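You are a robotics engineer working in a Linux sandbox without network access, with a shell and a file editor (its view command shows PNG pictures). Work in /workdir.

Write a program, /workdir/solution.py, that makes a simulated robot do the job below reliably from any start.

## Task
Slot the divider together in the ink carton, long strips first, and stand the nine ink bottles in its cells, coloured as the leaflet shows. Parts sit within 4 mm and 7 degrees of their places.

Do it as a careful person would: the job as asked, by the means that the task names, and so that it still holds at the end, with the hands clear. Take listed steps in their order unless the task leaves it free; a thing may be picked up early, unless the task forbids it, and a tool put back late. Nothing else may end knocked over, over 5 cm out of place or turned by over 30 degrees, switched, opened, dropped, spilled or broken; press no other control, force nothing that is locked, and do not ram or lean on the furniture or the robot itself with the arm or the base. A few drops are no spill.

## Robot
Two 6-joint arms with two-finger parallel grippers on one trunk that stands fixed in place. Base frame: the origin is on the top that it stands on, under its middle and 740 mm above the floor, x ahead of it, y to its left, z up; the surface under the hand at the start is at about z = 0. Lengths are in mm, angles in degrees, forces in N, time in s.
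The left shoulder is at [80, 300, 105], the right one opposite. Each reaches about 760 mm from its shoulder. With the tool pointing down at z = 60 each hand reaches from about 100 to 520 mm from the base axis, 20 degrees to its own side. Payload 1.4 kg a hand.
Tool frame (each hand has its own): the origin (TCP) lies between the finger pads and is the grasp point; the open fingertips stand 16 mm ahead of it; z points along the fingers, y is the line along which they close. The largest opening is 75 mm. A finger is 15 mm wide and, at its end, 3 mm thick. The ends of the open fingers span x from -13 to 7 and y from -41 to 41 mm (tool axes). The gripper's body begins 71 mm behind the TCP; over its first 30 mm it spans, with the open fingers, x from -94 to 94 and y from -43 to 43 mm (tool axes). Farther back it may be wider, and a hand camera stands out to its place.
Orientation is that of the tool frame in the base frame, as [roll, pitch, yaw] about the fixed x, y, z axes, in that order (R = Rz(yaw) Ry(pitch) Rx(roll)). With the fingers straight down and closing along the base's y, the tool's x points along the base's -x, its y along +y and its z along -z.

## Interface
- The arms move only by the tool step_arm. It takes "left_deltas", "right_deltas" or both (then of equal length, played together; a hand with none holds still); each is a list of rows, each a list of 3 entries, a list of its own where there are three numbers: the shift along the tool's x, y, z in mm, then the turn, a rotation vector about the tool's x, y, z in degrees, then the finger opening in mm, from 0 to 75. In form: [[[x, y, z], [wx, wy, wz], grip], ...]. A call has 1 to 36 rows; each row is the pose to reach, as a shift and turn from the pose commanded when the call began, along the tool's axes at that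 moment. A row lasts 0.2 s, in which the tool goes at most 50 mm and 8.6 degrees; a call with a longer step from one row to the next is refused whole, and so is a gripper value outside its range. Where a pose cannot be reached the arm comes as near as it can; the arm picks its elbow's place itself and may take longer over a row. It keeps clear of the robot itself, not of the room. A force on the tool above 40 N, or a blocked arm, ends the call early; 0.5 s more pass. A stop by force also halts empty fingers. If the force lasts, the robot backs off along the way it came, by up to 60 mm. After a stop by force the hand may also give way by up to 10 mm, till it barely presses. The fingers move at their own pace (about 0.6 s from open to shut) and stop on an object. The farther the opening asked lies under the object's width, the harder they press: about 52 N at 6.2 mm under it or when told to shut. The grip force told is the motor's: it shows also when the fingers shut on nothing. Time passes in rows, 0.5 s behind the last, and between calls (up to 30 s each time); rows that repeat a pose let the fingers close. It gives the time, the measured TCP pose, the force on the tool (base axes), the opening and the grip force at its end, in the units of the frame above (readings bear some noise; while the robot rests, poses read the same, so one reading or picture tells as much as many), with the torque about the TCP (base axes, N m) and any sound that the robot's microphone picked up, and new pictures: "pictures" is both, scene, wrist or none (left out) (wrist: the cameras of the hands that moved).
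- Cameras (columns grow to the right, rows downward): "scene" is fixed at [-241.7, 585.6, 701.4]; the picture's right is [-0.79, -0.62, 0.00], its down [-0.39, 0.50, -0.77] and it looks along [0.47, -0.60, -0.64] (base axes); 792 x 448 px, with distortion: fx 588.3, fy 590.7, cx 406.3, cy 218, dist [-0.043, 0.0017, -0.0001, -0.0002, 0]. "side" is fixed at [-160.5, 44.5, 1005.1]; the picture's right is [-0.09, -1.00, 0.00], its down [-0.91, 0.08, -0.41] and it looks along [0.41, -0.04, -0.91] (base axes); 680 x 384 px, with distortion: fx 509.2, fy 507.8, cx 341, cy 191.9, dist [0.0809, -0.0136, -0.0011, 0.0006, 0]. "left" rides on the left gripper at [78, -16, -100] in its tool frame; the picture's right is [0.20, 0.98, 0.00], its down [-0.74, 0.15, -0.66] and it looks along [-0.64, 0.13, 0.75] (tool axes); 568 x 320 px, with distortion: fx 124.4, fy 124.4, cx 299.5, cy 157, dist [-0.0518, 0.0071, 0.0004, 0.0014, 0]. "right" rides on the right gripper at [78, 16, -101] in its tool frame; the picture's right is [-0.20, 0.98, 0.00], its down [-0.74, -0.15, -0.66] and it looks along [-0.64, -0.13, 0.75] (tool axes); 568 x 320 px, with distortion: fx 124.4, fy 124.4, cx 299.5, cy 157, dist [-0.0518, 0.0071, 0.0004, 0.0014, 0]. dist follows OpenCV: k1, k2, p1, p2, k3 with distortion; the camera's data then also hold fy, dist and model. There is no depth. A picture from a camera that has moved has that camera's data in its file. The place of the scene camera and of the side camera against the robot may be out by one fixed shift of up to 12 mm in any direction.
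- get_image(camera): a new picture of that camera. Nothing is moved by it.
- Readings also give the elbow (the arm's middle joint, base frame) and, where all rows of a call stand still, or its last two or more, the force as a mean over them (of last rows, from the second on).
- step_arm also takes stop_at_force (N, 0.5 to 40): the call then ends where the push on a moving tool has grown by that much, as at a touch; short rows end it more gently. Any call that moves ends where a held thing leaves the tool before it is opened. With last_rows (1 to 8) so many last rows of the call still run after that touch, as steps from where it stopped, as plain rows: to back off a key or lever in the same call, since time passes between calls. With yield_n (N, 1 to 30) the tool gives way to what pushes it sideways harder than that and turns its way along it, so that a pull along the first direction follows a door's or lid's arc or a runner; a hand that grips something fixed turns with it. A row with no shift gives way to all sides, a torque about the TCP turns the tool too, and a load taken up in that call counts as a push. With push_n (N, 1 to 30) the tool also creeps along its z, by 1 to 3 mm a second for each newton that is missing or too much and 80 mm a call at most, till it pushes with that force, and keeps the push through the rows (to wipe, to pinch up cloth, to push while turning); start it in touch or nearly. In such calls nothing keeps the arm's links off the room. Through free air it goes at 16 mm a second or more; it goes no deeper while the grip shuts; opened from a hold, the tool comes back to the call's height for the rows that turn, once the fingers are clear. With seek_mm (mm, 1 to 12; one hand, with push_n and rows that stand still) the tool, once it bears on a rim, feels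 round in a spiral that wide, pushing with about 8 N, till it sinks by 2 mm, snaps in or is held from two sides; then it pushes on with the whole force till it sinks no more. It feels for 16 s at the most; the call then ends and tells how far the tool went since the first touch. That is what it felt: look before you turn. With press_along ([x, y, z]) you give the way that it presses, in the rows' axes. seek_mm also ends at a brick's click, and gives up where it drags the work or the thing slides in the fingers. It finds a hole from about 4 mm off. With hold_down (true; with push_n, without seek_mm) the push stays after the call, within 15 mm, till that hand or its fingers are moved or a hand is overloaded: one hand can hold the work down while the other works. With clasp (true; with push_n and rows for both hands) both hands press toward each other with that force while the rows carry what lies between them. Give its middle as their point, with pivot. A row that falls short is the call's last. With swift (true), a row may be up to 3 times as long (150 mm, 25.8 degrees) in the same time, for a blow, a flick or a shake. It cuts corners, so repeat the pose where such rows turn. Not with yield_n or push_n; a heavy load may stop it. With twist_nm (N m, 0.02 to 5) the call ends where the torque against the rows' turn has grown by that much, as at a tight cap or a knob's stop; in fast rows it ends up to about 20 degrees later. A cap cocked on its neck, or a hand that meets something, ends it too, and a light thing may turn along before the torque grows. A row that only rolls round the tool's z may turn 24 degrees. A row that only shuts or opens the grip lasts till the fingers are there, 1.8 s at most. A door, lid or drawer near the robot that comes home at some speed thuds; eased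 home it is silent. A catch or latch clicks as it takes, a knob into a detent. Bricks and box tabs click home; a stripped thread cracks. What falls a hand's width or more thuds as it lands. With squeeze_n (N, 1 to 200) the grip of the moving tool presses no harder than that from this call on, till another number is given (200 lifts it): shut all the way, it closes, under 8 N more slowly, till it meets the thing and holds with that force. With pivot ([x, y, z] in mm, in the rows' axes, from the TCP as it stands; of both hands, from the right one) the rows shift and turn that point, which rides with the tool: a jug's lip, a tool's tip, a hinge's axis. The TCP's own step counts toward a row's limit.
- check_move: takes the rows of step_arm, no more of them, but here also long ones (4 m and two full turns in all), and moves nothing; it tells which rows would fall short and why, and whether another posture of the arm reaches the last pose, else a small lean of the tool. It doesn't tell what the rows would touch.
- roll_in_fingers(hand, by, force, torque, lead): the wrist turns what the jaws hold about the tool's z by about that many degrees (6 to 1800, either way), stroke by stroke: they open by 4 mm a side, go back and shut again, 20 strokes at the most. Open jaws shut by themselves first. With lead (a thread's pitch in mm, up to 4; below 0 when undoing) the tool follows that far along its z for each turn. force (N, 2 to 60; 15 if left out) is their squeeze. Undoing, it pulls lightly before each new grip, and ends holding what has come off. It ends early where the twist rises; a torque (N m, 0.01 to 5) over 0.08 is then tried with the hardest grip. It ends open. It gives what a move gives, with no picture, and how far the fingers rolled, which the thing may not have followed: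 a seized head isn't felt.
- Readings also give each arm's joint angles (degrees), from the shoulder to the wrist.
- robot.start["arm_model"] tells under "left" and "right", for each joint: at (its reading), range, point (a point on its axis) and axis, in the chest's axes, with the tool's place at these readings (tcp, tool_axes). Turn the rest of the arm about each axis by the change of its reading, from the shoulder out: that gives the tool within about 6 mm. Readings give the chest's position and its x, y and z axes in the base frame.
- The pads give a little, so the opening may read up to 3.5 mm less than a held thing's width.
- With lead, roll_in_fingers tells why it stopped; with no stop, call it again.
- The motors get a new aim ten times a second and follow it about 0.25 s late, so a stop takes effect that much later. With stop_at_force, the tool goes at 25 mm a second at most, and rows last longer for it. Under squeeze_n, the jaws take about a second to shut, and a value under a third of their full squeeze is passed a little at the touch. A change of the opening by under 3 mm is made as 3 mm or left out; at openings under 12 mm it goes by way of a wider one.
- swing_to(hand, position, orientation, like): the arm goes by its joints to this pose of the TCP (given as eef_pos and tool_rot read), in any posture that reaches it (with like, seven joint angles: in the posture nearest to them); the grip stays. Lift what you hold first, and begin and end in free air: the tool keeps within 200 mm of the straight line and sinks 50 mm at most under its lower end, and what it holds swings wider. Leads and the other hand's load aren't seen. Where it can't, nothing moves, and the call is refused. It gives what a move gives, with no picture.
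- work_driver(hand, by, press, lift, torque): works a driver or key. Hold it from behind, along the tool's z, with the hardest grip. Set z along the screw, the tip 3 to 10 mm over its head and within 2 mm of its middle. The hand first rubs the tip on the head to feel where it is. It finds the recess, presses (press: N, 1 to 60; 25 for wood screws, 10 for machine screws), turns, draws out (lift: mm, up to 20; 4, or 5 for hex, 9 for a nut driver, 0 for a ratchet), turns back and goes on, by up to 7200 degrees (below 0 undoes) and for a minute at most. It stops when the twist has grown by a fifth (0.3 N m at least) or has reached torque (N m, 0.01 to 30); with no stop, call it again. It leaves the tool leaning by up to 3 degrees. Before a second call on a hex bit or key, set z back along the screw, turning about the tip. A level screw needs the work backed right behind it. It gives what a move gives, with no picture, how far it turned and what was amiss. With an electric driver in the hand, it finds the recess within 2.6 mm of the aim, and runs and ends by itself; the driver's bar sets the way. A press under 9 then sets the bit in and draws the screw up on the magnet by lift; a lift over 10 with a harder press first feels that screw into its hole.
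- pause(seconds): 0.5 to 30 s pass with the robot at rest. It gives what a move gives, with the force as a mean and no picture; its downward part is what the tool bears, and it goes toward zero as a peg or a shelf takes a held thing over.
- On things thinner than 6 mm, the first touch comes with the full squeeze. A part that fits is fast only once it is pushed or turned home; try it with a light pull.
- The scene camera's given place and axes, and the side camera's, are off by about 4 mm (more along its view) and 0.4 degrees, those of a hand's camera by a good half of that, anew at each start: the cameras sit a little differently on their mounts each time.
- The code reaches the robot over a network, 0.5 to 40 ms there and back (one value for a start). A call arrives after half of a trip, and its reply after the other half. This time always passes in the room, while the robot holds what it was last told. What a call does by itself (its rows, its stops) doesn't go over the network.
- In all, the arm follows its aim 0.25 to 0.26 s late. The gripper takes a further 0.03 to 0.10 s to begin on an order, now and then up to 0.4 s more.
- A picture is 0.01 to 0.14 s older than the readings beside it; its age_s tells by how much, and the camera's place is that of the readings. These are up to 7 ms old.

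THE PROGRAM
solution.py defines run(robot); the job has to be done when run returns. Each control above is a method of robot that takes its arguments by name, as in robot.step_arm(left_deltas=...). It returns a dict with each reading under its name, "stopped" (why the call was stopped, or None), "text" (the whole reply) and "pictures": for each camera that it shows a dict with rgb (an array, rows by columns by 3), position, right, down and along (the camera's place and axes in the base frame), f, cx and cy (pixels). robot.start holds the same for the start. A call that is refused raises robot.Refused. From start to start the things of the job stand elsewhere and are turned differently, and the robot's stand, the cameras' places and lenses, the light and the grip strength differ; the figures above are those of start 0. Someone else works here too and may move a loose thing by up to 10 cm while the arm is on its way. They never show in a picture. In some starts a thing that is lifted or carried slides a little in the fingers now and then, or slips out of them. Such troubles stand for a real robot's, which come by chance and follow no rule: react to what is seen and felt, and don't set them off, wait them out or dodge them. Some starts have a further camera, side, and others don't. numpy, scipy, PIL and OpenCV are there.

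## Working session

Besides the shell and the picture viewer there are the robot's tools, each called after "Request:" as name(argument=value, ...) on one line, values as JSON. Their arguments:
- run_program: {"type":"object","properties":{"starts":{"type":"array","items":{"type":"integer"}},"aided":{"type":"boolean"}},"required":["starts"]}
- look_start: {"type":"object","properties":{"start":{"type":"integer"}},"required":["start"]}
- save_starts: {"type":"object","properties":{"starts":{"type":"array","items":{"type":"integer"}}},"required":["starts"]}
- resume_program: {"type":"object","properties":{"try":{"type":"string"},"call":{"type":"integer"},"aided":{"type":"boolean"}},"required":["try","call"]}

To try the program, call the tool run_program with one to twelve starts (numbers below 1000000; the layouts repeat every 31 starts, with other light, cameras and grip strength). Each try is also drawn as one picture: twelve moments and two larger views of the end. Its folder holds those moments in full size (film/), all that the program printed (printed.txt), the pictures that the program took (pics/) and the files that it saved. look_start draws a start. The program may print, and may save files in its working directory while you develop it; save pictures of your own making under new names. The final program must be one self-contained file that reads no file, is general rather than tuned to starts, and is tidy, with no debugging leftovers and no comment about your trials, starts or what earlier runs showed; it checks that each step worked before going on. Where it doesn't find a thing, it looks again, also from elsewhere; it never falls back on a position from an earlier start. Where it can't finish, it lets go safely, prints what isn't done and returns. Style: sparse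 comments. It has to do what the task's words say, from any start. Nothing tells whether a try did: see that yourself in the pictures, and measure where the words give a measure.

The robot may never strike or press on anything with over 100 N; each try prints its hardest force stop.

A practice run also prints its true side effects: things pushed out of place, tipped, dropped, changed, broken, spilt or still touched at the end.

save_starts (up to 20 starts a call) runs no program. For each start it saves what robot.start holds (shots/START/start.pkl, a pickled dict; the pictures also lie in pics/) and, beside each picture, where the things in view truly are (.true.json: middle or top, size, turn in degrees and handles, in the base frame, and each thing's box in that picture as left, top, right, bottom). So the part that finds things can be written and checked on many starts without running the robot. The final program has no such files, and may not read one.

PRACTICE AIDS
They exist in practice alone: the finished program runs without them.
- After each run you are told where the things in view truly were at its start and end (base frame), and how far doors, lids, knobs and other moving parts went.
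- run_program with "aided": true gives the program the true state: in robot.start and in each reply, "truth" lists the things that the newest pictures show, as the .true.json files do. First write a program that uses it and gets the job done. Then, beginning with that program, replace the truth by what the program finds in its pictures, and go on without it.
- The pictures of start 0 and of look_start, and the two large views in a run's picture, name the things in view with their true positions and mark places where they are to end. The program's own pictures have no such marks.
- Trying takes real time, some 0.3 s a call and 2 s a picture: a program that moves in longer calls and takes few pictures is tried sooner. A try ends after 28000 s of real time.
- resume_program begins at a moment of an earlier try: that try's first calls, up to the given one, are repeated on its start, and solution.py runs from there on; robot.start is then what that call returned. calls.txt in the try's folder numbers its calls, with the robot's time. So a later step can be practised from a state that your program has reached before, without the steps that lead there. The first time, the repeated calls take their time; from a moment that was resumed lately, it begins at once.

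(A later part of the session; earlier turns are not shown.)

```bash
cd /workdir/dev; wc -l src/*; cat src/01_geom.py src/02_models.py
```

```text
  131 src/01_geom.py
  130 src/02_models.py
  353 src/03_vision.py
  185 src/04_arm.py
  109 src/05_plan.py
  244 src/06_scene.py
  418 src/07_job.py
 1570 total
"""Builds the divider in the ink carton and stands the nine bottles in it as the leaflet shows.

The fixed cameras give rough places. Every grasp and every insertion is then steered by fitting
models of the parts to the hand camera's picture. Units are mm and radians.
"""
import functools
import itertools
from collections import Counter, namedtuple

import cv2
import numpy as np
from scipy.ndimage import gaussian_filter1d, maximum_filter
from scipy.spatial import ConvexHull
from scipy.spatial.transform import Rotation

DEG = np.pi / 180
EX, EY, EZ = np.eye(3)

CARTON = np.array([163.0, 145.0, 50.0])
CARD = 4.0
CELL_PITCH = np.array([53.0, 47.0])
STRIP_LENGTH = {"long": 153.0, "short": 135.0}
STRIP_HEIGHT, FLUTE_PITCH = 42.0, 7.7
STAND = np.array([100.0, 170.0, 22.0])
STAND_SLOTS = [("long", -66.0), ("long", -22.0), ("short", 22.0), ("short", 66.0)]
SLOT_FLOOR = 12.0
BOTTLE_RADIUS, BOTTLE_HEIGHT, CAP_RADIUS = 20.0, 79.0, 14.0
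LABEL = (17.5, 40.5)
SHEET = np.array([420.0, 297.0])
SHEET_LEAN = 27 * DEG
INKS = ("red", "green", "blue", "yellow")


class Failed(Exception):
    """A step did not work."""


# ---------------------------------------------------------------- geometry

def rotation(vector):
    return cv2.Rodrigues(np.asarray(vector, float))[0]


def rotvec(matrix):
    return Rotation.from_matrix(matrix).as_rotvec()


def pose(shift=(0, 0, 0), turn=(0, 0, 0)):
    out = np.eye(4)
    out[:3, :3], out[:3, 3] = rotation(turn), shift
    return out


def on_table(x, y, yaw=0.0):
    return pose((x, y, 0), (0, 0, yaw))


def nudged(frame, twist):
    return frame @ pose(twist[:3], twist[3:])


def between(frame, other):
    """The shift and turn, in the first frame's axes, that lead to the other frame."""
    step = inverse(frame) @ other
    return np.r_[step[:3, 3], rotvec(step[:3, :3])]


def inverse(frame):
    out = np.eye(4)
    out[:3, :3] = frame[:3, :3].T
    out[:3, 3] = -frame[:3, :3].T @ frame[:3, 3]
    return out


def limits(shift, turn):
    return np.r_[np.broadcast_to(shift, 3), np.broadcast_to(turn, 3) * DEG]


def apply(frame, points):
    return np.asarray(points) @ frame[:3, :3].T + frame[:3, 3]


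def unit(vectors):
    return vectors / np.maximum(np.linalg.norm(vectors, axis=-1, keepdims=True), 1e-9)


def yaw_of(frame):
    return np.arctan2(frame[1, 0], frame[0, 0])


def wrapped(angle, period=2 * np.pi):
    return (angle + period / 2) % period - period / 2


def grid(*axes):
    return np.stack(np.meshgrid(*axes, indexing="ij"), -1).reshape(-1, len(axes))


# A convex solid is a set of planes (n, d) with n.p + d <= 0 inside.
Solid = namedtuple("Solid", "planes hue")


def hull(points, hue="pale"):
    planes = ConvexHull(np.asarray(points, float)).equations
    return Solid(planes[np.unique(planes.round(5), axis=0, return_index=True)[1]], hue)


def box(low, high, hue="card"):
    normals = np.vstack([np.eye(3), -np.eye(3)])
    return Solid(np.c_[normals, np.r_[-np.asarray(high, float), low]], hue)


def placed(solids, frame, grow=0.0):
    back = inverse(frame)
    return [Solid(s.planes @ back - [0, 0, 0, grow], s.hue) for s in solids]


def cast(eye, rays, solids):
    """First hit of each ray: its length in rays, the solid (-1 for none) and that solid's face."""
    shape, rays = rays.shape[:-1], rays.reshape(-1, 3)
    length, which, face = np.full(len(rays), np.inf), np.full(len(rays), -1), np.full(len(rays), -1)
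    for i, solid in enumerate(solids):
        slope = rays @ solid.planes[:, :3].T
        slope[slope == 0] = 1e-12
        cross = -(solid.planes[:, :3] @ eye + solid.planes[:, 3]) / slope
        entries = np.where(slope < 0, cross, -np.inf)
        enter = entries.max(1)
        hit = (enter < np.where(slope > 0, cross, np.inf).min(1)) & (enter > 0) & (enter < length)
        length[hit], which[hit], face[hit] = enter[hit], i, entries.argmax(1)[hit]
    return length.reshape(shape), which.reshape(shape), face.reshape(shape)


# ---------------------------------------------------------------- models of the things

OUTLINE, BRINK, FLUTES, STRIPE = range(4)
FINGER_LINES = [((7.7, 1.2, 13), (7.7, 5.8, -12)), ((7.7, 7.6, -18), (7.7, 18.9, -45)), ((-60, 3.3, -40), (-8, 0, 13))]
Edges = namedtuple("Edges", "points tangents spans kinds owners")


class Model:
    """Solids, and the lines on them that show in a picture."""

    def __init__(self):
        self.solids, self.lines = [], []

    def add_box(self, low, high, hue="card", axes=(), frame=np.eye(4), trim=3.0):
        low, high = np.array(low, float), np.array(high, float)
        self.solids += placed([box(low, high, hue)], frame)
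        for axis in axes:
            for corner in itertools.product(*[(low[k],) if k == axis else (low[k], high[k]) for k in range(3)]):
                end = np.array(corner)
                end[axis] = high[axis]
                self.add_line(apply(frame, corner), apply(frame, end), OUTLINE, trim)

    def add_line(self, start, end, kind, trim):
        length = np.linalg.norm(end - start)
        trim = min(trim, length / 2)
        count = int((length - 2 * trim) / 4.5) + 1
        for along in np.linspace(trim, length - trim, count):
            tangent = (end - start) / length
            self.lines.append((start + along * tangent, tangent, trim, kind, len(self.solids) - 1))

    def add_strip(self, size, frame):
        half = np.array([STRIP_LENGTH[size], CARD, STRIP_HEIGHT]) / 2
        if size == "long":
            self.add_box(-half, half, "card", (0, 2), frame, trim=6.0)
        else:
            self.add_box(-half, half - 0.2 * EZ, "pale", (0, 2), frame, trim=6.0)
            self.add_box(half * [-1, -1, 1] - 0.2 * EZ, half, "card", (), frame)
        self.add_line(apply(frame, half * [-1, 0, 1]), apply(frame, half * [1, 0, 1]), FLUTES, 10.0)

    def edges(self, eye):
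        return Edges(*map(np.array, zip(*self.lines)))


def carton_model(strips=()):
    """The carton with the given (size, frame) strips in it; x is its long way."""
    model = Model()
    x, y, z = CARTON * [0.5, 0.5, 1]
    for turn, (reach, width) in enumerate([(x, y), (y, x)] * 2):
        side = pose(turn=turn * 90 * DEG * EZ)
        model.add_box((reach - CARD, -width, 0), (reach, width, z), axes=(1,), frame=side, trim=5.0)
        model.add_line(*apply(side, [(reach - CARD - 0.3, s * (width - CARD), z) for s in (-1, 1)]), BRINK, 5.0)
    model.add_box((1 - x, 1 - y, 0), (x - 1, y - 1, CARD))
    for line in CELL_PITCH[1] * np.array([-0.5, 0.5]):
        model.add_line(np.array([8 - x, line, CARD + 0.9]), np.array([x - 8, line, CARD + 0.9]), STRIPE, 5.0)
    model.solids += [solid for size, frame in strips for solid in placed(strip_model(size).solids, frame)]
    return model


def slot_frame(slot):
    return pose((0, STAND_SLOTS[slot][1], SLOT_FLOOR + STRIP_HEIGHT / 2))


def stand_model(slots):
    model = Model()
    model.add_box(STAND * [-0.5, -0.5, 0], STAND * [0.5, 0.5, 1], axes=(0, 1))
    for slot in slots:
        model.add_strip(STAND_SLOTS[slot][0], slot_frame(slot))
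    return model


def strip_model(size):
    model = Model()
    model.add_strip(size, np.eye(4))
    return model


def ring(radius, z, count=16):
    angles = np.arange(count) * 2 * np.pi / count
    return np.c_[radius * np.cos(angles), radius * np.sin(angles), np.full(count, z)]


class BottleModel:
    """An ink bottle; its origin is the middle of its foot."""

    SHOULDER = [(20.0, 44.0), (19.3, 49.5), (17.3, 55.0), (14.0, 60.0)]
    # Rims as (radius, height, solid, half the arc in degrees), sides as (radius, height, slope, solid).
    RIMS = [(19.7, 0.5, 0, 75), (19.85, LABEL[0], 1, 66), (19.85, LABEL[1], 1, 75), (13.2, BOTTLE_HEIGHT, 3, 180)]
    SIDES = ([(20.0, z, 0.0, 0) for z in (3, 7, 11, 15)] + [(13.5, z, 0.0, 3) for z in (65, 69, 73, 77)]
             + [(19.9, 42.5, 0.0, 2), (19.7, 46.5, 0.12, 2), (19.2, 49.5, 0.24, 2), (18.4, 52, 0.36, 2)])

    def __init__(self, ink):
        r = BOTTLE_RADIUS
        self.solids = [hull(np.vstack([ring(*step) for step in steps]), hue) for steps, hue in [
            ([(r, 0), (r, LABEL[0])], ink),
            ([(r, LABEL[0]), (r, LABEL[1])], "pale"),
            ([(r, LABEL[1])] + self.SHOULDER, ink),
            ([(CAP_RADIUS, 60), (CAP_RADIUS, BOTTLE_HEIGHT)], ink)]]

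    def edges(self, eye):
        lines = []
        facing = np.arctan2(eye[1], eye[0])
        for radius, z, owner, reach in self.RIMS:
            for a in facing + np.linspace(-reach, reach, 15) * DEG:
                out = np.array([np.cos(a), np.sin(a), 0])
                lines.append((radius * out + z * EZ, np.cross(EZ, out), 1.5, OUTLINE, owner))
        for radius, z, slope, owner in self.SIDES:
            cosine = (radius - slope * (eye[2] - z)) / max(np.hypot(eye[0], eye[1]), 1.0)
            if abs(cosine) < 0.9:
                for a in facing + np.array([-1, 1]) * np.arccos(cosine):
                    out = np.array([np.cos(a), np.sin(a), 0])
                    lines.append((radius * out + z * EZ, unit(EZ - slope * out), 1.5, OUTLINE, owner))
        return Edges(*map(np.array, zip(*lines)))


def hand_solids(opening):
    """Fingers and gripper body in the tool frame."""
    finger = np.array([(x, y, z) for x, z, thick in [(7, 16, 3), (-5, 16, 3), (7, -55, 24), (7, -70, 24),
                                                      (-90, -55, 24), (-90, -70, 24)] for y in (0, thick)], float)
    fingers = [hull((finger + [0, opening / 2, 0]) * [1, side, 1]) for side in (-1, 1)]
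    return fingers + [box((-95, -43, -90), (8, 43, -64), "pale")]


def finger_model(opening):
    """The fingers' outlines as the hand's own camera sees them, in the tool frame."""
    model = Model()
    for side in (-1, 1):
        for line in FINGER_LINES:
            model.add_line(*((np.array(line) + [0, opening / 2, 0]) * [1, side, 1])[::-side], BRINK, 2.0)
    return model
```

```bash
cd /workdir/dev; cat src/03_vision.py
```

```text
# ---------------------------------------------------------------- vision

# Hues as log(R/G) and log(B/G).
HUES = {"table": (-0.38, -0.10), "card": (0.14, -0.26), "pale": (-0.03, 0.0), "line": (-0.5, 0.6),
        "red": (1.2, 0.0), "green": (-0.95, -0.47), "blue": (-0.62, 0.68), "yellow": (0.14, -1.4)}
LUMA = np.array([0.299, 0.587, 0.114])
CHROMA = np.array([[1.0, -0.2], [-1.0, -0.2], [0.0, 0.4]])
Fit = namedtuple("Fit", "frame information support count")


class View:
    """One picture with its lens, its given place and how well each pixel matches each hue."""

    def __init__(self, picture):
        self.rgb = np.asarray(picture["rgb"], np.float32)
        self.focal = np.array([picture["f"], picture.get("fy", picture["f"])])
        self.centre = np.array([picture["cx"], picture["cy"]]) - 0.5
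        self.dist = np.asarray(picture.get("dist", np.zeros(5)), float)
        self.frame = np.eye(4)
        axes = np.array([picture["right"], picture["down"], picture["along"]]).T
        self.frame[:3, :3], self.frame[:3, 3] = Rotation.from_matrix(axes).as_matrix(), picture["position"]
        self.in_front = []
        self._maps = {}
        logs = np.log(cv2.GaussianBlur(self.rgb, (0, 0), 0.8) + 4)
        chroma = logs[..., [0, 2]] - logs[..., [1]]
        table = np.linalg.norm(chroma - HUES["table"], axis=-1) < 0.17
        self.cast, self.level = np.zeros(2), np.median(logs)
        if table.mean() > 0.03:
            self.cast, self.level = np.median(chroma[table], 0) - HUES["table"], np.median(logs[table])
        self.chroma, self.light = (chroma - self.cast).astype(np.float32), logs.mean(-1)

    def match(self, hue):
        if hue not in self._maps:
            self._maps[hue] = np.clip(self._match(hue), 0, 1).astype(np.float32)
        return self._maps[hue]

    def _match(self, hue):
        a, b = self.chroma[..., 0], self.chroma[..., 1]
        if hue.startswith("not "):
            return 1 - self.match(hue[4:])
        if hue == "line":
            return (b - a + 0.3) / 0.4
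        if hue == "paper":
            return self.match("pale") * np.clip((self.light - self.level) / 0.35, 0, 1)
        if hue == "print":
            return 1 - self.match("paper") - self.match("table")
        if hue == "ink":
            return np.max([self.match(ink) for ink in INKS], 0)
        aim = np.array(HUES[hue])
        if hue in INKS:
            base = np.array(HUES["table" if hue == "green" else "card" if hue == "yellow" else "pale"])
            way = aim - base
            along = ((a - base[0]) * way[0] + (b - base[1]) * way[1]) / (way @ way)
            across = abs((a - base[0]) * way[1] - (b - base[1]) * way[0]) / (way @ way)
            return np.clip((along - 0.25) / 0.3, 0, 1) * np.clip(2 - across / np.maximum(0.28 * along, 0.01), 0, 1)
        if hue == "card":
            a, b = a - np.clip(a - aim[0], 0, 0.15), b - np.clip(b - aim[1], -0.25, 0)
        return 1.7 - np.hypot(a - aim[0], b - aim[1]) / 0.13

    def project(self, points):
        """Pixels of points given in the camera's frame; far off for those that it cannot see."""
        depth = points[..., 2]
        x, y = points[..., 0] / np.maximum(depth, 1e-3), points[..., 1] / np.maximum(depth, 1e-3)
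        k1, k2, p1, p2, k3 = self.dist
        limit = 1.5 * np.sum((np.array(self.rgb.shape[1::-1]) * 0.6 / self.focal) ** 2)
        r = np.minimum(x * x + y * y, limit)
        gain = 1 + r * (k1 + r * (k2 + r * k3))
        pixels = np.stack([x * gain + 2 * p1 * x * y + p2 * (r + 2 * x * x),
                           y * gain + p1 * (r + 2 * y * y) + 2 * p2 * x * y], -1) * self.focal + self.centre
        return np.where((r < limit)[..., None], pixels, -1e4)

    def inside(self, pixels, margin=0):
        height, width = self.rgb.shape[:2]
        return ((pixels >= margin) & (pixels <= np.array([width, height]) - 1 - margin)).all(-1)

    def read(self, image, pixels):
        flat = pixels.reshape(-1, 2).astype(np.float32)
        padded = np.zeros((-(-len(flat) // 1024) * 1024 + 1024, 2), np.float32)
        padded[:len(flat)] = flat
        out = cv2.remap(image, padded.reshape(-1, 1024, 2), None, cv2.INTER_LINEAR)
        return out.reshape((-1,) + image.shape[2:])[:len(flat)].reshape(pixels.shape[:-1] + image.shape[2:])

    def visible(self, points):
        """Whether points in the camera's frame are in the picture and clear of known things in front."""
        return self.inside(self.project(points), 1) & (cast(np.zeros(3), points, self.in_front)[0] > 1)


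def swatches(model, eye, fineness=18):
    """Points on and just round a model as the eye sees it, grouped by the hue that they should show."""
    anchors = model.edges(eye).points
    middle = (anchors.min(0) + anchors.max(0)) / 2
    radius = np.linalg.norm(anchors - middle, axis=1).max() * 1.15 + 10
    forward = unit(middle - eye)
    across = unit(np.cross(forward, [0.6, 0.8, 0.0] if abs(forward[2]) > 0.9 else EZ))
    steps = grid(*[np.linspace(-radius, radius, 2 * fineness)] * 2)
    rays = middle - eye + steps[:, :1] * across + steps[:, 1:] * np.cross(forward, across)
    length, which, _ = cast(eye, rays, model.solids)
    halo = cast(eye, rays, placed(model.solids, np.eye(4), 10.0))[0]
    rim = (which < 0) & np.isfinite(halo)
    groups = {"not " + model.solids[0].hue: eye + rays[rim] * halo[rim, None]}
    hues = np.array([s.hue for s in model.solids] + [""])[which]
    for hue in sorted(set(hues) - {""}):
        groups[hue] = eye + rays[hues == hue] * length[hues == hue, None]
    stripes = anchors[model.edges(eye).kinds == STRIPE]
    stripes = stripes[cast(eye, stripes - eye, model.solids)[0] > 0.995]
    if len(stripes) > 20:
        groups["line"] = stripes[::2]
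    return groups


def scores(view, groups, frame, shifts):
    """Mean match of the groups for each shift along the table; hidden points count as unsure."""
    to_camera = inverse(view.frame)
    moves = (np.c_[shifts, np.zeros(len(shifts))] @ to_camera[:3, :3].T).astype(np.float32)
    total, weight = np.zeros(len(shifts)), 0.0
    for hue, points in groups.items():
        points = apply(to_camera @ frame, points).astype(np.float32)
        share = 0.4 if hue in ("line", "pale") else 1.0
        clear = cast(np.zeros(3), points, view.in_front)[0] > 1
        pixels = view.project(points[clear] + moves[:, None])
        inside = view.inside(pixels)
        unsure = 0.3 * (len(points) - inside.sum(1)) + 1e-3
        total += share * ((view.read(view.match(hue), pixels) * inside).sum(1) + 0.4 * unsure) / (inside.sum(1) + unsure)
        weight += share
    return total / weight


def search(view, sample, frame, reach, swing, step=6.0):
    """Best place for a thing on the table near a guess; sample(eye) gives its swatches."""
    x, y, yaw, best = frame[0, 3], frame[1, 3], yaw_of(frame), 0.0
    turn = 10 * DEG
    for _ in range(3):
        count = np.ceil(np.broadcast_to(reach, 2) / step)
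        shifts = grid(*[np.arange(-n, n + 1) * step for n in count])
        options = []
        for angle in yaw + np.arange(-round(swing / turn), round(swing / turn) + 1) * turn:
            trial = on_table(x, y, angle)
            score = scores(view, sample(apply(inverse(trial), view.frame[:3, 3])), trial, shifts)
            options.append((score.max(), angle, *(shifts[score.argmax()] + [x, y])))
        best, yaw, x, y = max(options)
        reach, step, swing, turn = step * 1.2, step / 2.5, min(swing, turn * 0.8), turn / 2.5
    return on_table(x, y, yaw), best


def blobs(view, hue, z, size, least, most):
    """Places over the table, at height z, where a hue fills a patch of the given size."""
    xs, ys = np.arange(-120, 740, 5.0), np.arange(-860, 620, 5.0)
    points = np.c_[grid(xs, ys), np.full(len(xs) * len(ys), z)]
    plan = view.read(view.match(hue), view.project(apply(inverse(view.frame), points))).reshape(len(xs), len(ys))
    plan = cv2.GaussianBlur(plan, (0, 0), size / 15)
    peaks = np.flatnonzero((plan == maximum_filter(plan, int(size / 5) + 3)) & (plan > least))
    return points[peaks[np.argsort(-plan.flat[peaks])[:most]], :2]


Marks = namedtuple("Marks", "points pixels normals strides kinds hues scales")


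def sort_edges(view, model, frame):
    """The model's edge points that show, each with its kind and its normal in the picture.

    An outline parts its owner's hue from another one, and its normal points away from the owner.
    """
    eye = inverse(frame)[:3, 3]
    points, tangents, spans, kinds, owners = model.edges(eye)
    seen = apply(frame, points)
    pixels = view.project(seen)
    sideways = unit(np.cross(points - eye, tangents))
    along = view.project(apply(frame, points + tangents)) - pixels
    normals = unit(along)[:, ::-1] * [-1, 1]
    scale = np.sum((view.project(apply(frame, points + sideways)) - pixels) * normals, -1)
    scale = np.where(abs(scale) < 1e-3, 1e-3, scale)
    probes = points[:, None] + (sideways / scale[:, None])[:, None] * np.array([-2.2, -0.5, 0.5, 2.2])[:, None]
    which = cast(eye, probes - eye, model.solids)[1]
    names = np.array([s.hue for s in model.solids] + [""])
    hues, own = names[owners], names[which] == names[owners][:, None]
    outline = (own[:, 1] != own[:, 2]) & (own[:, 0] == own[:, 1]) & (own[:, 2] == own[:, 3])
    keep = np.choose(kinds, [outline, own.all(1), np.linalg.norm(along, axis=1) > 0.45,
                             (which == owners[:, None]).all(1)])
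    keep &= (cast(eye, points - eye, model.solids)[0] > 0.992) & view.visible(seen) & view.inside(pixels, 3)
    normals = np.where(((kinds == BRINK) | own[:, 2])[:, None], -normals, normals)
    strides = unit(along) * np.clip(np.linalg.norm(along, axis=1) * spans, 1.0, 11.0)[:, None]
    return Marks(*[a[keep] for a in (points, pixels, normals, strides, kinds, hues, abs(scale))])


def find_edges(view, marks, reach):
    """How far along its normal each edge truly lies, in pixels, and the weight of that finding."""
    steps = np.arange(-reach - 5, reach + 5.01, 0.5)
    ramp = np.linspace(-1, 1, 15)
    trend = np.linalg.qr(np.vander(ramp, 3))[0]
    places = (marks.pixels[:, None, None] + steps[:, None, None] * marks.normals[:, None, None]
              + ramp[:, None] * marks.strides[:, None, None])
    patch = view.read(view.rgb, places) / np.exp(view.level)
    response, gate = np.zeros((len(places), len(steps))), np.ones((len(places), len(steps)))

    def smoothed(values, sigma, shift=0.0):
        kernel = np.exp(-0.5 * ((steps[:, None] + shift - steps) / sigma) ** 2)
        return np.einsum("ts,ns...->nt...", kernel / kernel.sum(1, keepdims=True), values)

    # The cameras blur colour more than brightness, so each edge is placed by one of the two alone.
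    light, tint = patch @ LUMA, patch.mean(2) @ CHROMA
    darkening = -np.gradient(smoothed(light.mean(2), 0.5), 0.5, axis=1)
    way = unit(smoothed(tint, 1.0, 3.0) - smoothed(tint, 1.0, -3.0))
    change = np.sum(np.gradient(smoothed(tint, 1.0), 0.5, axis=1) * way, -1)
    for hue in set(marks.hues):
        rows = np.flatnonzero((marks.hues == hue) & (marks.kinds <= BRINK))
        if not len(rows):
            continue
        match = view.read(view.match(hue), places[rows]).mean(2) if hue else np.ones((len(rows), len(steps)))
        inner, outer = smoothed(match, 0.7, -2.5), smoothed(match, 0.7, 2.5)
        outline = marks.kinds[rows, None] == OUTLINE
        response[rows] = np.where(outline & (hue != "pale"), change[rows] / 0.04, darkening[rows] / 0.09)
        gate[rows] = np.clip(np.where(outline, inner - outer, smoothed(match, 0.7, 1.0)) * 2.5, 0, 1)
    rows = marks.kinds == STRIPE
    blue = patch[rows].mean(2) @ [-1, 0, 1]
    response[rows] = (smoothed(blue, 0.7) - np.maximum(smoothed(blue, 0.7, -3), smoothed(blue, 0.7, 3)) * (reach > 3)
                      - smoothed(blue, 3.0) * (reach <= 3)) / 0.2
    for row in np.flatnonzero(marks.kinds == FLUTES):
        shades = np.log(light[row] + 0.25)
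        ripple = (shades - shades @ trend @ trend.T).var(1)
        energy = np.sqrt(smoothed(ripple[None], max(marks.scales[row] * 1.2, 0.8))[0])
        response[row] = (energy - np.percentile(energy, 25)) / 0.07
    window = np.exp(-0.5 * (steps / (1.5 * reach)) ** 2) * (abs(steps) <= reach)
    peak, rows = (response * gate * window).argmax(1).clip(3, len(steps) - 4), np.arange(len(places))
    strength = (response * gate)[rows, peak]
    peak += np.stack([response[rows, peak + k] for k in range(-2, 3)]).argmax(0) - 2
    left, top, right = (response[rows, peak + k] for k in (-1, 0, 1))
    offsets = steps[peak] + 0.25 * np.clip((left - right) / np.minimum(left + right - 2 * top, -1e-6), -2, 2)
    found = (strength > 0.22) & (top >= np.maximum(left, right)) & (abs(offsets) < reach)
    return offsets, np.clip(strength, 0, 1) ** 2 * found * np.array([1.0, 1.0, 0.5, 2.0])[marks.kinds]


def fit(view, model, guess, spread, start=None, reaches=(7, 5, 3, 2, 1.5, 1.5)):
    """Refines a thing's frame, as the camera has it, by the edges in the picture.

    spread is the covariance of the guess, in the thing's axes.
    """
    prior, frame = np.linalg.inv(spread), guess if start is None else start
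    information, support, count = np.zeros((6, 6)), 0.0, 0
    probe = np.diag([0.1] * 3 + [0.001] * 3)
    for reach in reaches:
        marks = sort_edges(view, model, frame)
        if len(marks.points) < 8:
            return Fit(frame, np.zeros((6, 6)), 0.0, 0)
        offsets, weights = find_edges(view, marks, reach)
        slopes = np.stack([np.sum((view.project(apply(nudged(frame, d), marks.points)) - marks.pixels)
                                  * marks.normals, -1) / d.sum() for d in probe], -1)
        step, away = np.zeros(6), between(guess, frame)
        for tolerance in np.array([3, 2, 1.5, 1, 1, 1]) * max(reach / 4, 0.5):
            trust = weights / (1 + ((offsets - slopes @ step) / tolerance) ** 2) ** 2 / max(reach / 3, 0.5) ** 2
            information = slopes.T @ (slopes * trust[:, None])
            step = np.linalg.solve(information + prior, slopes.T @ (trust * offsets) - prior @ away)
        frame = nudged(frame, step)
        good, sure = (weights > 0) & (abs(offsets - slopes @ step) < 0.8), marks.kinds != BRINK
        support, count = good[sure if sure.any() else ~sure].mean(), int(good.sum())
    return Fit(frame, information, support, count)


def shades(view, points):
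    """Brightness along rows of points in the camera's frame, less its slow changes."""
    light = np.log(view.read(view.rgb @ LUMA.astype(np.float32), view.project(points.astype(np.float32))) + 4)
    return light - gaussian_filter1d(light, 4.0)


def top_edge(length, across):
    along = np.arange(1.0, length - 1, 0.8) - length / 2
    return grid(across, along, [STRIP_HEIGHT / 2])[:, [1, 0, 2]].reshape(len(across), -1, 3)


def zigzag(view, length, frame):
    """How clearly a strip's fluted top edge shows within a few mm of the frame; None if it is hidden."""
    points = top_edge(length, np.arange(-4.5, 4.6, 0.5))
    seen = apply(frame, points)
    pixels = view.project(seen[9])
    clear = view.visible(seen[9]) & (np.linalg.norm(np.gradient(pixels, axis=0), axis=1) > 0.36)
    if clear.sum() < 30:
        return None
    light = shades(view, seen)
    ripple = (light[4:] - light[:-4]) * clear
    wave = ripple * np.exp(2j * np.pi * points[0, :, 0] / FLUTE_PITCH)
    tuned = 2 * abs(gaussian_filter1d(wave, 10.0)) ** 2 / gaussian_filter1d(clear + 1e-6, 10.0)
    return (tuned[:, clear].sum(1) / (gaussian_filter1d(ripple ** 2, 10.0)[:, clear] + 0.002).sum(1)).max()


class Flutes:
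    """The pattern on a held strip's top edge; it tells how the strip has slid between the fingers."""

    def __init__(self, view, kind, frame):
        points = top_edge(kind.span, [-1.3, 0, 1.3])
        self.points = points[:, view.visible(apply(frame, points[1]))]
        self.pattern = shades(view, apply(frame, self.points))

    def find(self, view, frame, pinch):
        """The strip's frame near a guess, turning about the pinch point, and how well the pattern matches there."""
        clear = view.visible(apply(frame, self.points[1]))
        pattern, best = unit((self.pattern * clear).ravel()), np.zeros(3)
        for step, counts in [(1.0, (7, 8, 16)), (0.25, (4, 4, 4))]:
            moves = best + grid(*[np.arange(-n, n + 1) for n in counts]) * step * [1.0, 1.5, 1.5]
            frames = np.tile(np.eye(4), (len(moves), 1, 1))
            frames[:, :3, :3] = Rotation.from_rotvec(moves[:, 2:] * DEG * EY).as_matrix()
            frames[:, :3, 3] = pinch + moves[:, :1] * EX + moves[:, 1:2] * EZ - frames[:, :3, :3] @ pinch
            frames = frame @ frames
            seen = np.einsum("nij,rkj->nrki", frames[:, :3, :3], self.points) + frames[:, None, None, :3, 3]
            match = unit((shades(view, seen) * clear).reshape(len(moves), -1)) @ pattern
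            k = (match - 0.02 * np.sqrt(np.linalg.norm(moves, axis=1))).argmax()
            best = moves[k]
        return frames[k], match[k]


class Outline:
    """A held bottle's outline; it tells how the bottle has slid between the fingers."""

    def __init__(self, view, kind, frame):
        self.model = kind.model
        found = fit(view, self.model, frame, np.diag(limits((2, 1, 2), (0.7, 0.7, 0.01)) ** 2), reaches=(3, 2, 1.5, 1.5))
        self.offset = inverse(found.frame) @ frame if found.support > 0.55 else np.eye(4)

    def find(self, view, frame, pinch):
        pivot = np.r_[np.cross(pinch, EY), EY] * 3 * DEG
        spread = np.diag(limits((0.5, 0.4, 2.5), (0.3, 0.1, 0.01)) ** 2) + np.outer(pivot, pivot)
        found = fit(view, self.model, frame @ inverse(self.offset), spread)
        return found.frame @ self.offset, found.support * (found.count >= 12)


def on_sheet(right, up):
    """Points of the leaflet; its origin is the middle of its lower edge, and x points behind it."""
    right, up = grid(np.atleast_1d(right), np.atleast_1d(up)).T
    return np.c_[up * np.sin(SHEET_LEAN), -right, up * np.cos(SHEET_LEAN)]


def leaflet_swatches(eye):
    rows = np.arange(20, 250, 32)
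    return {"paper": np.vstack([on_sheet(np.arange(-200, 201, 25), [5, 13]), on_sheet([-204, 205], rows),
                                on_sheet([-100, 0, 101], rows[:6])]),
            "print": np.vstack([on_sheet([-160, -145, -55, -40, 45, 60], [55, 75, 170, 190]),
                                on_sheet([140, 155], [165, 185])]),
            "ink": CHART,
            "table": on_sheet(np.arange(-200, 201, 25), 0) - 8 * EX}


def read_chart(view, frame):
    """The inks of the leaflet's view from above, row by row from the top left, and how clear they are."""
    shifts = on_sheet(*[np.arange(-16, 17, 2)] * 2)
    points = CHART[:, None] + on_sheet([-4, 0, 4], [-4, 0, 4])
    pixels = view.project(apply(inverse(view.frame) @ frame, shifts[:, None, None] + points))
    matches = np.stack([view.read(view.match(ink), pixels).mean(-1) for ink in INKS], -1)
    ranked = np.sort(matches, -1)
    margins = ranked[..., -1] - ranked[..., -2]
    best = (margins.mean(1) + margins.min(1)).argmax()
    return tuple(INKS[k] for k in matches[best].argmax(1)), margins[best].min()


CHART = np.vstack([on_sheet(150 + 29.5 * np.array([-1, 0, 1]), 70 + 26.5 * row) for row in (1, 0, -1)])
```

```bash
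cd /workdir/dev; cat src/04_arm.py src/05_plan.py
```

```text
# ---------------------------------------------------------------- arms

# How far a joint trails its aim: a fixed part, and a part for each mm of the hand's lever.
FRICTION = np.array([0.36, 0.2, 0.85, 0.75, 0.8, 0.8]) * DEG
LOAD_FRICTION = np.array([0, 0.0026, 0, 0.003, 0, 0]) * DEG
SLACK = np.array([0.15, 0.03, 0.03, 0.05, 0.1, 0.13]) * DEG
SCATTER, LEAST_STEP = 0.2 * DEG, 0.25 * DEG
CARRY = np.radians([0.0, -25, 110, 75, 90, 0])
JOINT_SETS = np.array(list(itertools.product((0, 1), repeat=6))[1:])


class Arm:
    """One arm: its kinematics, and moves that allow for the friction and play in its joints.

    A posture holds the true angles: the readings less the play, plus the estimated errors in value.
    """

    def __init__(self, robot, name):
        self.robot, self.name = robot, name
        model, chest = robot.start["arm_model"][name], np.array(robot.start["chest position"]) * EZ
        self.real = np.linalg.norm(model["axis"], axis=1) > 0.5
        self.zero, self.limits = (np.radians(model[key])[self.real] for key in ("at", "range"))
        self.points = np.array(model["point"])[self.real] + chest
        self.axes = unit(np.array(model["axis"])[self.real])
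        self.tcp = pose(np.array(model["tcp"]) + chest, rotvec(np.array(model["tool_axes"]).T))
        self.mount = inverse(self.tcp) @ View(robot.start["pictures"][name]).frame
        self.value, self.play, self.joints = np.zeros(6), np.zeros(6), self.zero
        self.lag = np.c_[np.zeros(6), np.ones(6)]
        self.lag_spread = np.tile(np.diag([0.2 * DEG, 0.15]) ** 2, (6, 1, 1))
        self.grip = self.opening = 75.0
        self.aim, self.aim_known = self.zero, False

    @property
    def posture(self):
        return self.joints - self.play + self.value

    @property
    def frame(self):
        return self.tool(self.posture)

    def camera(self, change=0.0):
        return self.tool(self.posture + change) @ self.mount

    def links(self, joints):
        """How each link has moved from the model's posture, for any number of postures."""
        angles = (np.asarray(joints) - self.zero)[..., None, None]
        cross = np.cross(np.eye(3), self.axes[:, None])
        moves = np.zeros(angles.shape[:-2] + (4, 4))
        moves[..., :3, :3] = np.eye(3) + np.sin(angles) * cross + (1 - np.cos(angles)) * (cross @ cross)
        moves[..., :3, 3] = self.points - (moves[..., :3, :3] @ self.points[..., None])[..., 0]
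        moves[..., 3, 3] = 1
        for k in range(1, 6):
            moves[..., k, :, :] = moves[..., k - 1, :, :] @ moves[..., k, :, :]
        return moves

    def tool(self, joints):
        return self.links(joints)[..., 5, :, :] @ self.tcp

    def pivots(self, links):
        return (links[..., :3, :3] @ self.points[..., None])[..., 0] + links[..., :3, 3]

    def slopes(self, links):
        """The TCP's shift and the tool's turn, in base axes, for a turn of each joint."""
        axes = (links[..., :3, :3] @ self.axes[..., None])[..., 0]
        levers = (links[..., 5:, :, :] @ self.tcp)[..., :3, 3] - self.pivots(links)
        return np.concatenate([np.cross(axes, levers), axes], -1).swapaxes(-1, -2)

    def solve(self, goals):
        """Postures for tool frames, and how far each is from a joint's stop (below 0 if out of reach)."""
        shape, goals = np.shape(goals)[:-2], np.reshape(goals, (-1, 4, 4))
        joints = np.tile(np.radians([0.0, 10, 100, 60, 90, 0]), (len(goals), 1))
        away = goals[:, :2, 3] - 45 * goals[:, :2, 0] - 165 * goals[:, :2, 2] - self.points[0, :2]
        joints[:, 0] = np.arctan2(away[:, 1], away[:, 0]) * self.axes[0, 2]
        for _ in range(12):
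            links = self.links(joints)
            tool = links[:, 5] @ self.tcp
            error = np.c_[goals[:, :3, 3] - tool[:, :3, 3], rotvec(goals[:, :3, :3] @ tool[:, :3, :3].swapaxes(1, 2))]
            miss = (abs(error) * [1, 1, 1, 200, 200, 200]).max(1)
            if miss.max() < 0.01:
                break
            step = np.linalg.solve(self.slopes(links) + 1e-9 * np.eye(6), error[..., None])[..., 0]
            step /= np.maximum(abs(step[:, :5]).max(1, keepdims=True) / 0.5, 1)
            joints = np.clip(joints + step, *(self.limits + [-0.2, 0.2]).T)
        return joints.reshape(shape + (6,)), np.where(miss < 0.1, self.room(joints), -1.0).reshape(shape)

    def room(self, postures):
        """The least angle left to a stop, to a stretched elbow or to a straight wrist."""
        low = np.maximum(self.limits[:, 0], np.radians([-180, -180, 22, -180, 30, -180]))
        high = np.minimum(self.limits[:, 1], np.radians([180, 180, 165, 180, 150, 180]))
        return np.minimum(postures - self.value - low, high - postures + self.value).min(-1)

    def note(self, reply):
        joints = np.radians(reply[self.name + "_joint angles"])[self.real]
        miss = reply[self.name + "_eef_pos"] - self.tool(joints)[:3, 3]
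        joints += np.linalg.pinv(self.slopes(self.links(joints))[:3]) @ miss
        self.play = np.clip(self.play + joints - self.joints, -SLACK, SLACK)
        self.joints, self.opening = joints, reply[self.name + "_grip_width"]

    def restate_aim(self):
        """Rows count from the commanded pose, which is known again only after a swing."""
        frame = self.tool(self.joints)
        angles = Rotation.from_matrix(frame[:3, :3]).as_euler("xyz", degrees=True)
        like = np.zeros(len(self.real))
        like[self.real] = np.degrees(self.joints)
        self.aim, self.aim_known = self.joints, True
        self.note(self.robot.swing_to(hand=self.name, position=frame[:3, 3].tolist(),
                                      orientation=angles.tolist(), like=like.tolist()))
        self.lag[:, 0] = 0

    def send(self, aims, **options):
        aims = np.vstack([self.aim, np.clip(aims, *(self.limits + [0.003, -0.003]).T)])
        strides = [between(*self.tool(pair)) / limits(44, 7.5) for pair in zip(aims, aims[1:])]
        counts = [int(np.linalg.norm(stride.reshape(2, 3), axis=1).max()) + 1 for stride in strides]
        aims = np.vstack([np.linspace(a, b, n + 1)[1:] for a, b, n in zip(aims, aims[1:], counts)])
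        for first in range(0, len(aims), 22):
            batch = aims[first:first + 22]
            steps = [between(self.tool(self.aim), frame) for frame in self.tool(batch)]
            rows = [[step[:3].tolist(), np.degrees(step[3:]).tolist(), float(self.grip)] for step in steps]
            reply = self.robot.step_arm(**{self.name + "_deltas": rows}, pictures="none", **options)
            self.aim = batch[-1]
            self.note(reply)
            if reply["stopped"]:
                self.aim, self.aim_known = self.joints, False
                raise Failed(reply["stopped"])
            if abs(self.aim - self.joints).max() > 5 * DEG:
                self.aim_known = False
                raise Failed("the %s arm is held back" % self.name)

    def follow(self, path, pace, learn=False):
        """Goes through the postures at no more than pace mm a row, leading each joint by its lag."""
        path = np.vstack([self.posture, path])
        dense = np.vstack([np.linspace(a, b, 12, endpoint=False) for a, b in zip(path, path[1:])] + [path[-1:]])
        frames = self.tool(dense)
        steps = np.array([between(a, b) for a, b in zip(frames, frames[1:])])
        turn = np.clip(pace / 2, 1, 6) * DEG
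        rows = np.maximum(np.linalg.norm(steps[:, :3], axis=1) / pace, np.linalg.norm(steps[:, 3:], axis=1) / turn)
        rows = np.r_[0, np.cumsum(rows + 1e-9)]
        speeds = np.ones(int(np.ceil(rows[-1])))
        if len(speeds) > 2:
            speeds = np.r_[0.4, speeds, 0.4]
        at = np.cumsum(speeds) / speeds.sum() * rows[-1]
        sag, gain = self.lag.T
        resting = (self.aim + self.joints + sag) / 2
        aims, way, last = [], np.zeros(6), path[0]
        for goal in np.stack([np.interp(at, rows, angles) for angles in dense.T], -1):
            friction = FRICTION + LOAD_FRICTION * abs(self.slopes(self.links(goal))[2])
            moved = abs(goal - last) > 0.1 * DEG
            way, last = np.where(moved, np.sign(goal - last), way), np.where(moved, goal, last)
            aims.append(np.where(way, goal - self.value + sag + way * (gain * friction + SLACK), resting))
        self.send(np.array(aims))
        self.lag_spread[:, 0, 0] += (0.04 * DEG) ** 2 + min(0.02 * abs(path[-1] - path[0])[:4].max(), 0.2 * DEG) ** 2
        self.log = (path[0], path[-1], way, moved, len(aims), learn) #DEV
        if learn:
            self.learn_lag(way * moved * friction)

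    def learn_lag(self, friction):
        for k in np.flatnonzero(friction):
            share, spread = np.array([1.0, friction[k]]), self.lag_spread[k]
            gain = spread @ share / (share @ spread @ share + SCATTER ** 2)
            self.lag[k] += gain * np.clip(self.aim[k] - self.joints[k] - share @ self.lag[k], -3 * SCATTER, 3 * SCATTER)
            self.lag_spread[k] = spread - np.outer(gain, share @ spread)

    def steer(self, goal, carried, tolerance, tries=8, learn=True):
        """Brings a frame that rides with the tool to the goal, moving only the joints that are worth it."""
        def error(change):
            return between(goal, self.tool(self.posture + change) @ carried) / tolerance

        for _ in range(tries):
            miss = error(0.0)
            if abs(miss).max() < 1:
                break
            slopes = np.stack([error(d) - miss for d in np.eye(6) * 1e-3], -1) * 1e3 * JOINT_SETS[:, None]
            steps = -np.linalg.pinv(slopes) @ miss
            steps = np.sign(steps) * np.maximum(abs(steps), LEAST_STEP) * JOINT_SETS
            left = (miss + (slopes @ steps[..., None])[..., 0]) ** 2
            blur = ((slopes * SCATTER) ** 2).sum(-1)
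            self.follow([self.posture + steps[(left + left ** 2 + blur).sum(1).argmin()]], 6.0, learn)
        return abs(error(0.0)).max()

    def set_grip(self, opening, **options):
        """Takes any push out of the arm first, so that it does not spring as the fingers move."""
        self.send(np.array([self.joints + self.lag[:, 0]] * 2))
        self.grip = opening
        self.send(np.array([self.aim] * 2), **options)

# ---------------------------------------------------------------- planning

# How the top of a lift may give way toward the arm: the angle, and the height that it pivots about.
LEANS = [(0, 0), (5 * DEG, 0), (12 * DEG, 0), (25 * DEG, 0), (20 * DEG, 170)]


def hand_spheres(arm, opening):
    """The hand as spheres (x, y, z, radius) in the tool frame."""
    rows = [(x, side * (opening + thick) / 2, z, thick / 2) for side in (-1, 1) for z, thick, xs in [
        (14, 4, (5, -3)), (6, 4, (5, -4, -11)), (-3, 5, (4, -7, -18)), (-13, 7, (4, -11, -26)),
        (-25, 12, (1, -19, -38)), (-38, 17, (-1, -25, -50)), (-52, 24, (-5, -30, -55, -78))] for x in xs]
    rows += [(x, y, -77, 15) for x in (-81, -56, -31, -7) for y in (-29, 0, 29)]
    rows += [(-45, 0, -110, 35), (-45, 0, -160, 48), (15, 0, -100, 22), (52, 0, -105, 22)]
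    return np.array(rows + [(91, 19 * np.sign(arm.mount[1, 3]), -115, 24)], float)


def body(arm, postures, spheres):
    """Centres and radii of the spheres that ride with the tool, then of the forearm's and the upper arm's."""
    links = arm.links(postures)
    tool, pivots = links[..., 5, :, :] @ arm.tcp, arm.pivots(links)
    hand = spheres[:, :3] @ tool[..., :3, :3].swapaxes(-1, -2) + tool[..., None, :3, 3]
    limbs = [np.linspace(pivots[..., k, :], pivots[..., k - 1, :], count, endpoint=False, axis=-2)
             for k, count in [(4, 2), (3, 5), (2, 7)]]
    return np.concatenate([hand] + limbs, -2), np.r_[spheres[:, 3], np.full(14, 45.0)]


def gap_to(solids, centres, radii):
    """The least gap between a set of spheres and the solids."""
    low, high = centres.reshape(-1, 3).min(0), centres.reshape(-1, 3).max(0)
    corners, gap = grid(*zip(low, high)), np.full(centres.shape[:-2], 60.0)
    for solid in solids:
        normals, offsets = solid.planes[:, :3].T, solid.planes[:, 3]
        if (corners @ normals + offsets).min(0).max() < 80:
            gap = np.minimum(gap, ((centres @ normals + offsets).max(-1) - radii).min(-1))
    return gap


def clearance(arm, postures, spheres, solids):
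    """The least gap to the solids, to the arm's own upper part and to its foot, for each posture."""
    centres, radii = body(arm, postures, spheres)
    hand, upper = centres[..., :len(spheres), None, :], centres[..., None, -7:, :]
    foot = arm.points[0] * [1, 1, 0] + np.outer([20, 60, 100], EZ)
    own = np.minimum(np.linalg.norm(hand - upper, axis=-1).min(-1) - 44,
                     np.linalg.norm(hand - foot, axis=-1).min(-1) - 76)
    return np.minimum((own - spheres[:, 3]).min(-1), gap_to(solids, centres, radii))


def grasp(point, tilt):
    """A thing's frame in the tool's, if the fingers meet that point of it, swung toward its x by tilt."""
    return inverse(pose(point, (0, np.pi - tilt, 0)) @ pose((-1, 0, -8)))


def column(arm, frame, heights, lean):
    """A thing's frames as it is lifted straight up; above the third height it leans toward the arm."""
    outward = unit((frame[:3, 3] - arm.points[0]) * [1, 1, 0])
    pivot, frames = frame[:3, 3] + lean[1] * EZ, []
    for height in heights:
        angle = lean[0] * max(height - heights[2], 0) / (heights[-1] - heights[2])
        frames.append(pose(pivot + height * EZ, np.cross(outward, EZ) * angle) @ pose(-pivot) @ frame)
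    return np.array(frames)


def rate(arm, frames, carried, opening, load, solids):
    """The cost of each run of frames, infinite where the arm cannot hold a thing so.

    The first three frames of a run are close work and need more room; the load must be clear in the rest.
    """
    postures, room = arm.solve(frames @ inverse(carried))
    room = np.minimum(room[:, :3].min(1) - 1.5 * DEG, room.min(1))
    costs, usable = np.full(len(frames), np.inf), np.flatnonzero(room > 1 * DEG)
    if len(usable):
        gaps = clearance(arm, postures[usable], hand_spheres(arm, opening), solids).min(1)
        upper = frames[usable, 3:]
        if upper.size:
            centres = load[:, :3] @ upper[..., :3, :3].swapaxes(-1, -2) + upper[..., None, :3, 3]
            gaps = np.minimum(gaps, gap_to(solids, centres, load[:, 3]).min(1) + 3)
        strain = abs(postures[usable, 0, 4:] - CARRY[4:]) @ [1.0, 0.25] + 3 * np.exp(-room[usable] / (3 * DEG))
        costs[usable] = np.where(gaps > 1, strain + 5 * np.exp(-np.maximum(gaps, 0) / 4), np.inf)
    return costs


def best_columns(arm, seats, heights, *hold):
    """For each of a thing's frames, the cheapest way to lift it from there, and that cost."""
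    frames = np.array([[column(arm, seat, heights, lean) for lean in LEANS] for seat in seats])
    costs = rate(arm, frames.reshape(-1, len(heights), 4, 4), *hold).reshape(len(seats), -1)
    costs += [1.5 * angle + height / 300 for angle, height in LEANS]
    stretch = max(np.linalg.norm((seats[0][:3, 3] - arm.points[0])[:2]) - 400, 0) / 200
    return frames[np.arange(len(seats)), costs.argmin(1)], costs.min(1) + stretch


def route(arm, goal, spheres, solids):
    """Postures that lead to the goal, drawing in and up on the way as far as is needed."""
    def drawn(posture, share):
        return posture + share * (CARRY - posture) * [0, 1, 1, 1, 1, 0]

    start, options = arm.posture, []
    for first, second, late in itertools.product((0, 0.3, 0.6, 1), (0, 0.3, 0.6, 1), (0, 1)):
        path = np.array([start, drawn(start, first), drawn(goal, second), goal])
        if late:
            path[1:3, 5] = 0
        dense = np.concatenate([np.linspace(a, b, n) for a, b, n in zip(path, path[1:], (8, 20, 8))])
        gaps = clearance(arm, dense, spheres, solids)
        length = abs(np.diff(path, axis=0)).max(1).sum()
        options.append((np.mean(np.exp(-np.maximum(gaps, -30) / 10)) + 0.02 * length, gaps.min(), gaps[0], path[1:]))
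    _, least, first, path = min(options, key=lambda option: option[0])
    if least < min(first, 2.0) - 0.5:
        raise Failed("no clear way for the %s arm" % arm.name)
    return path
```

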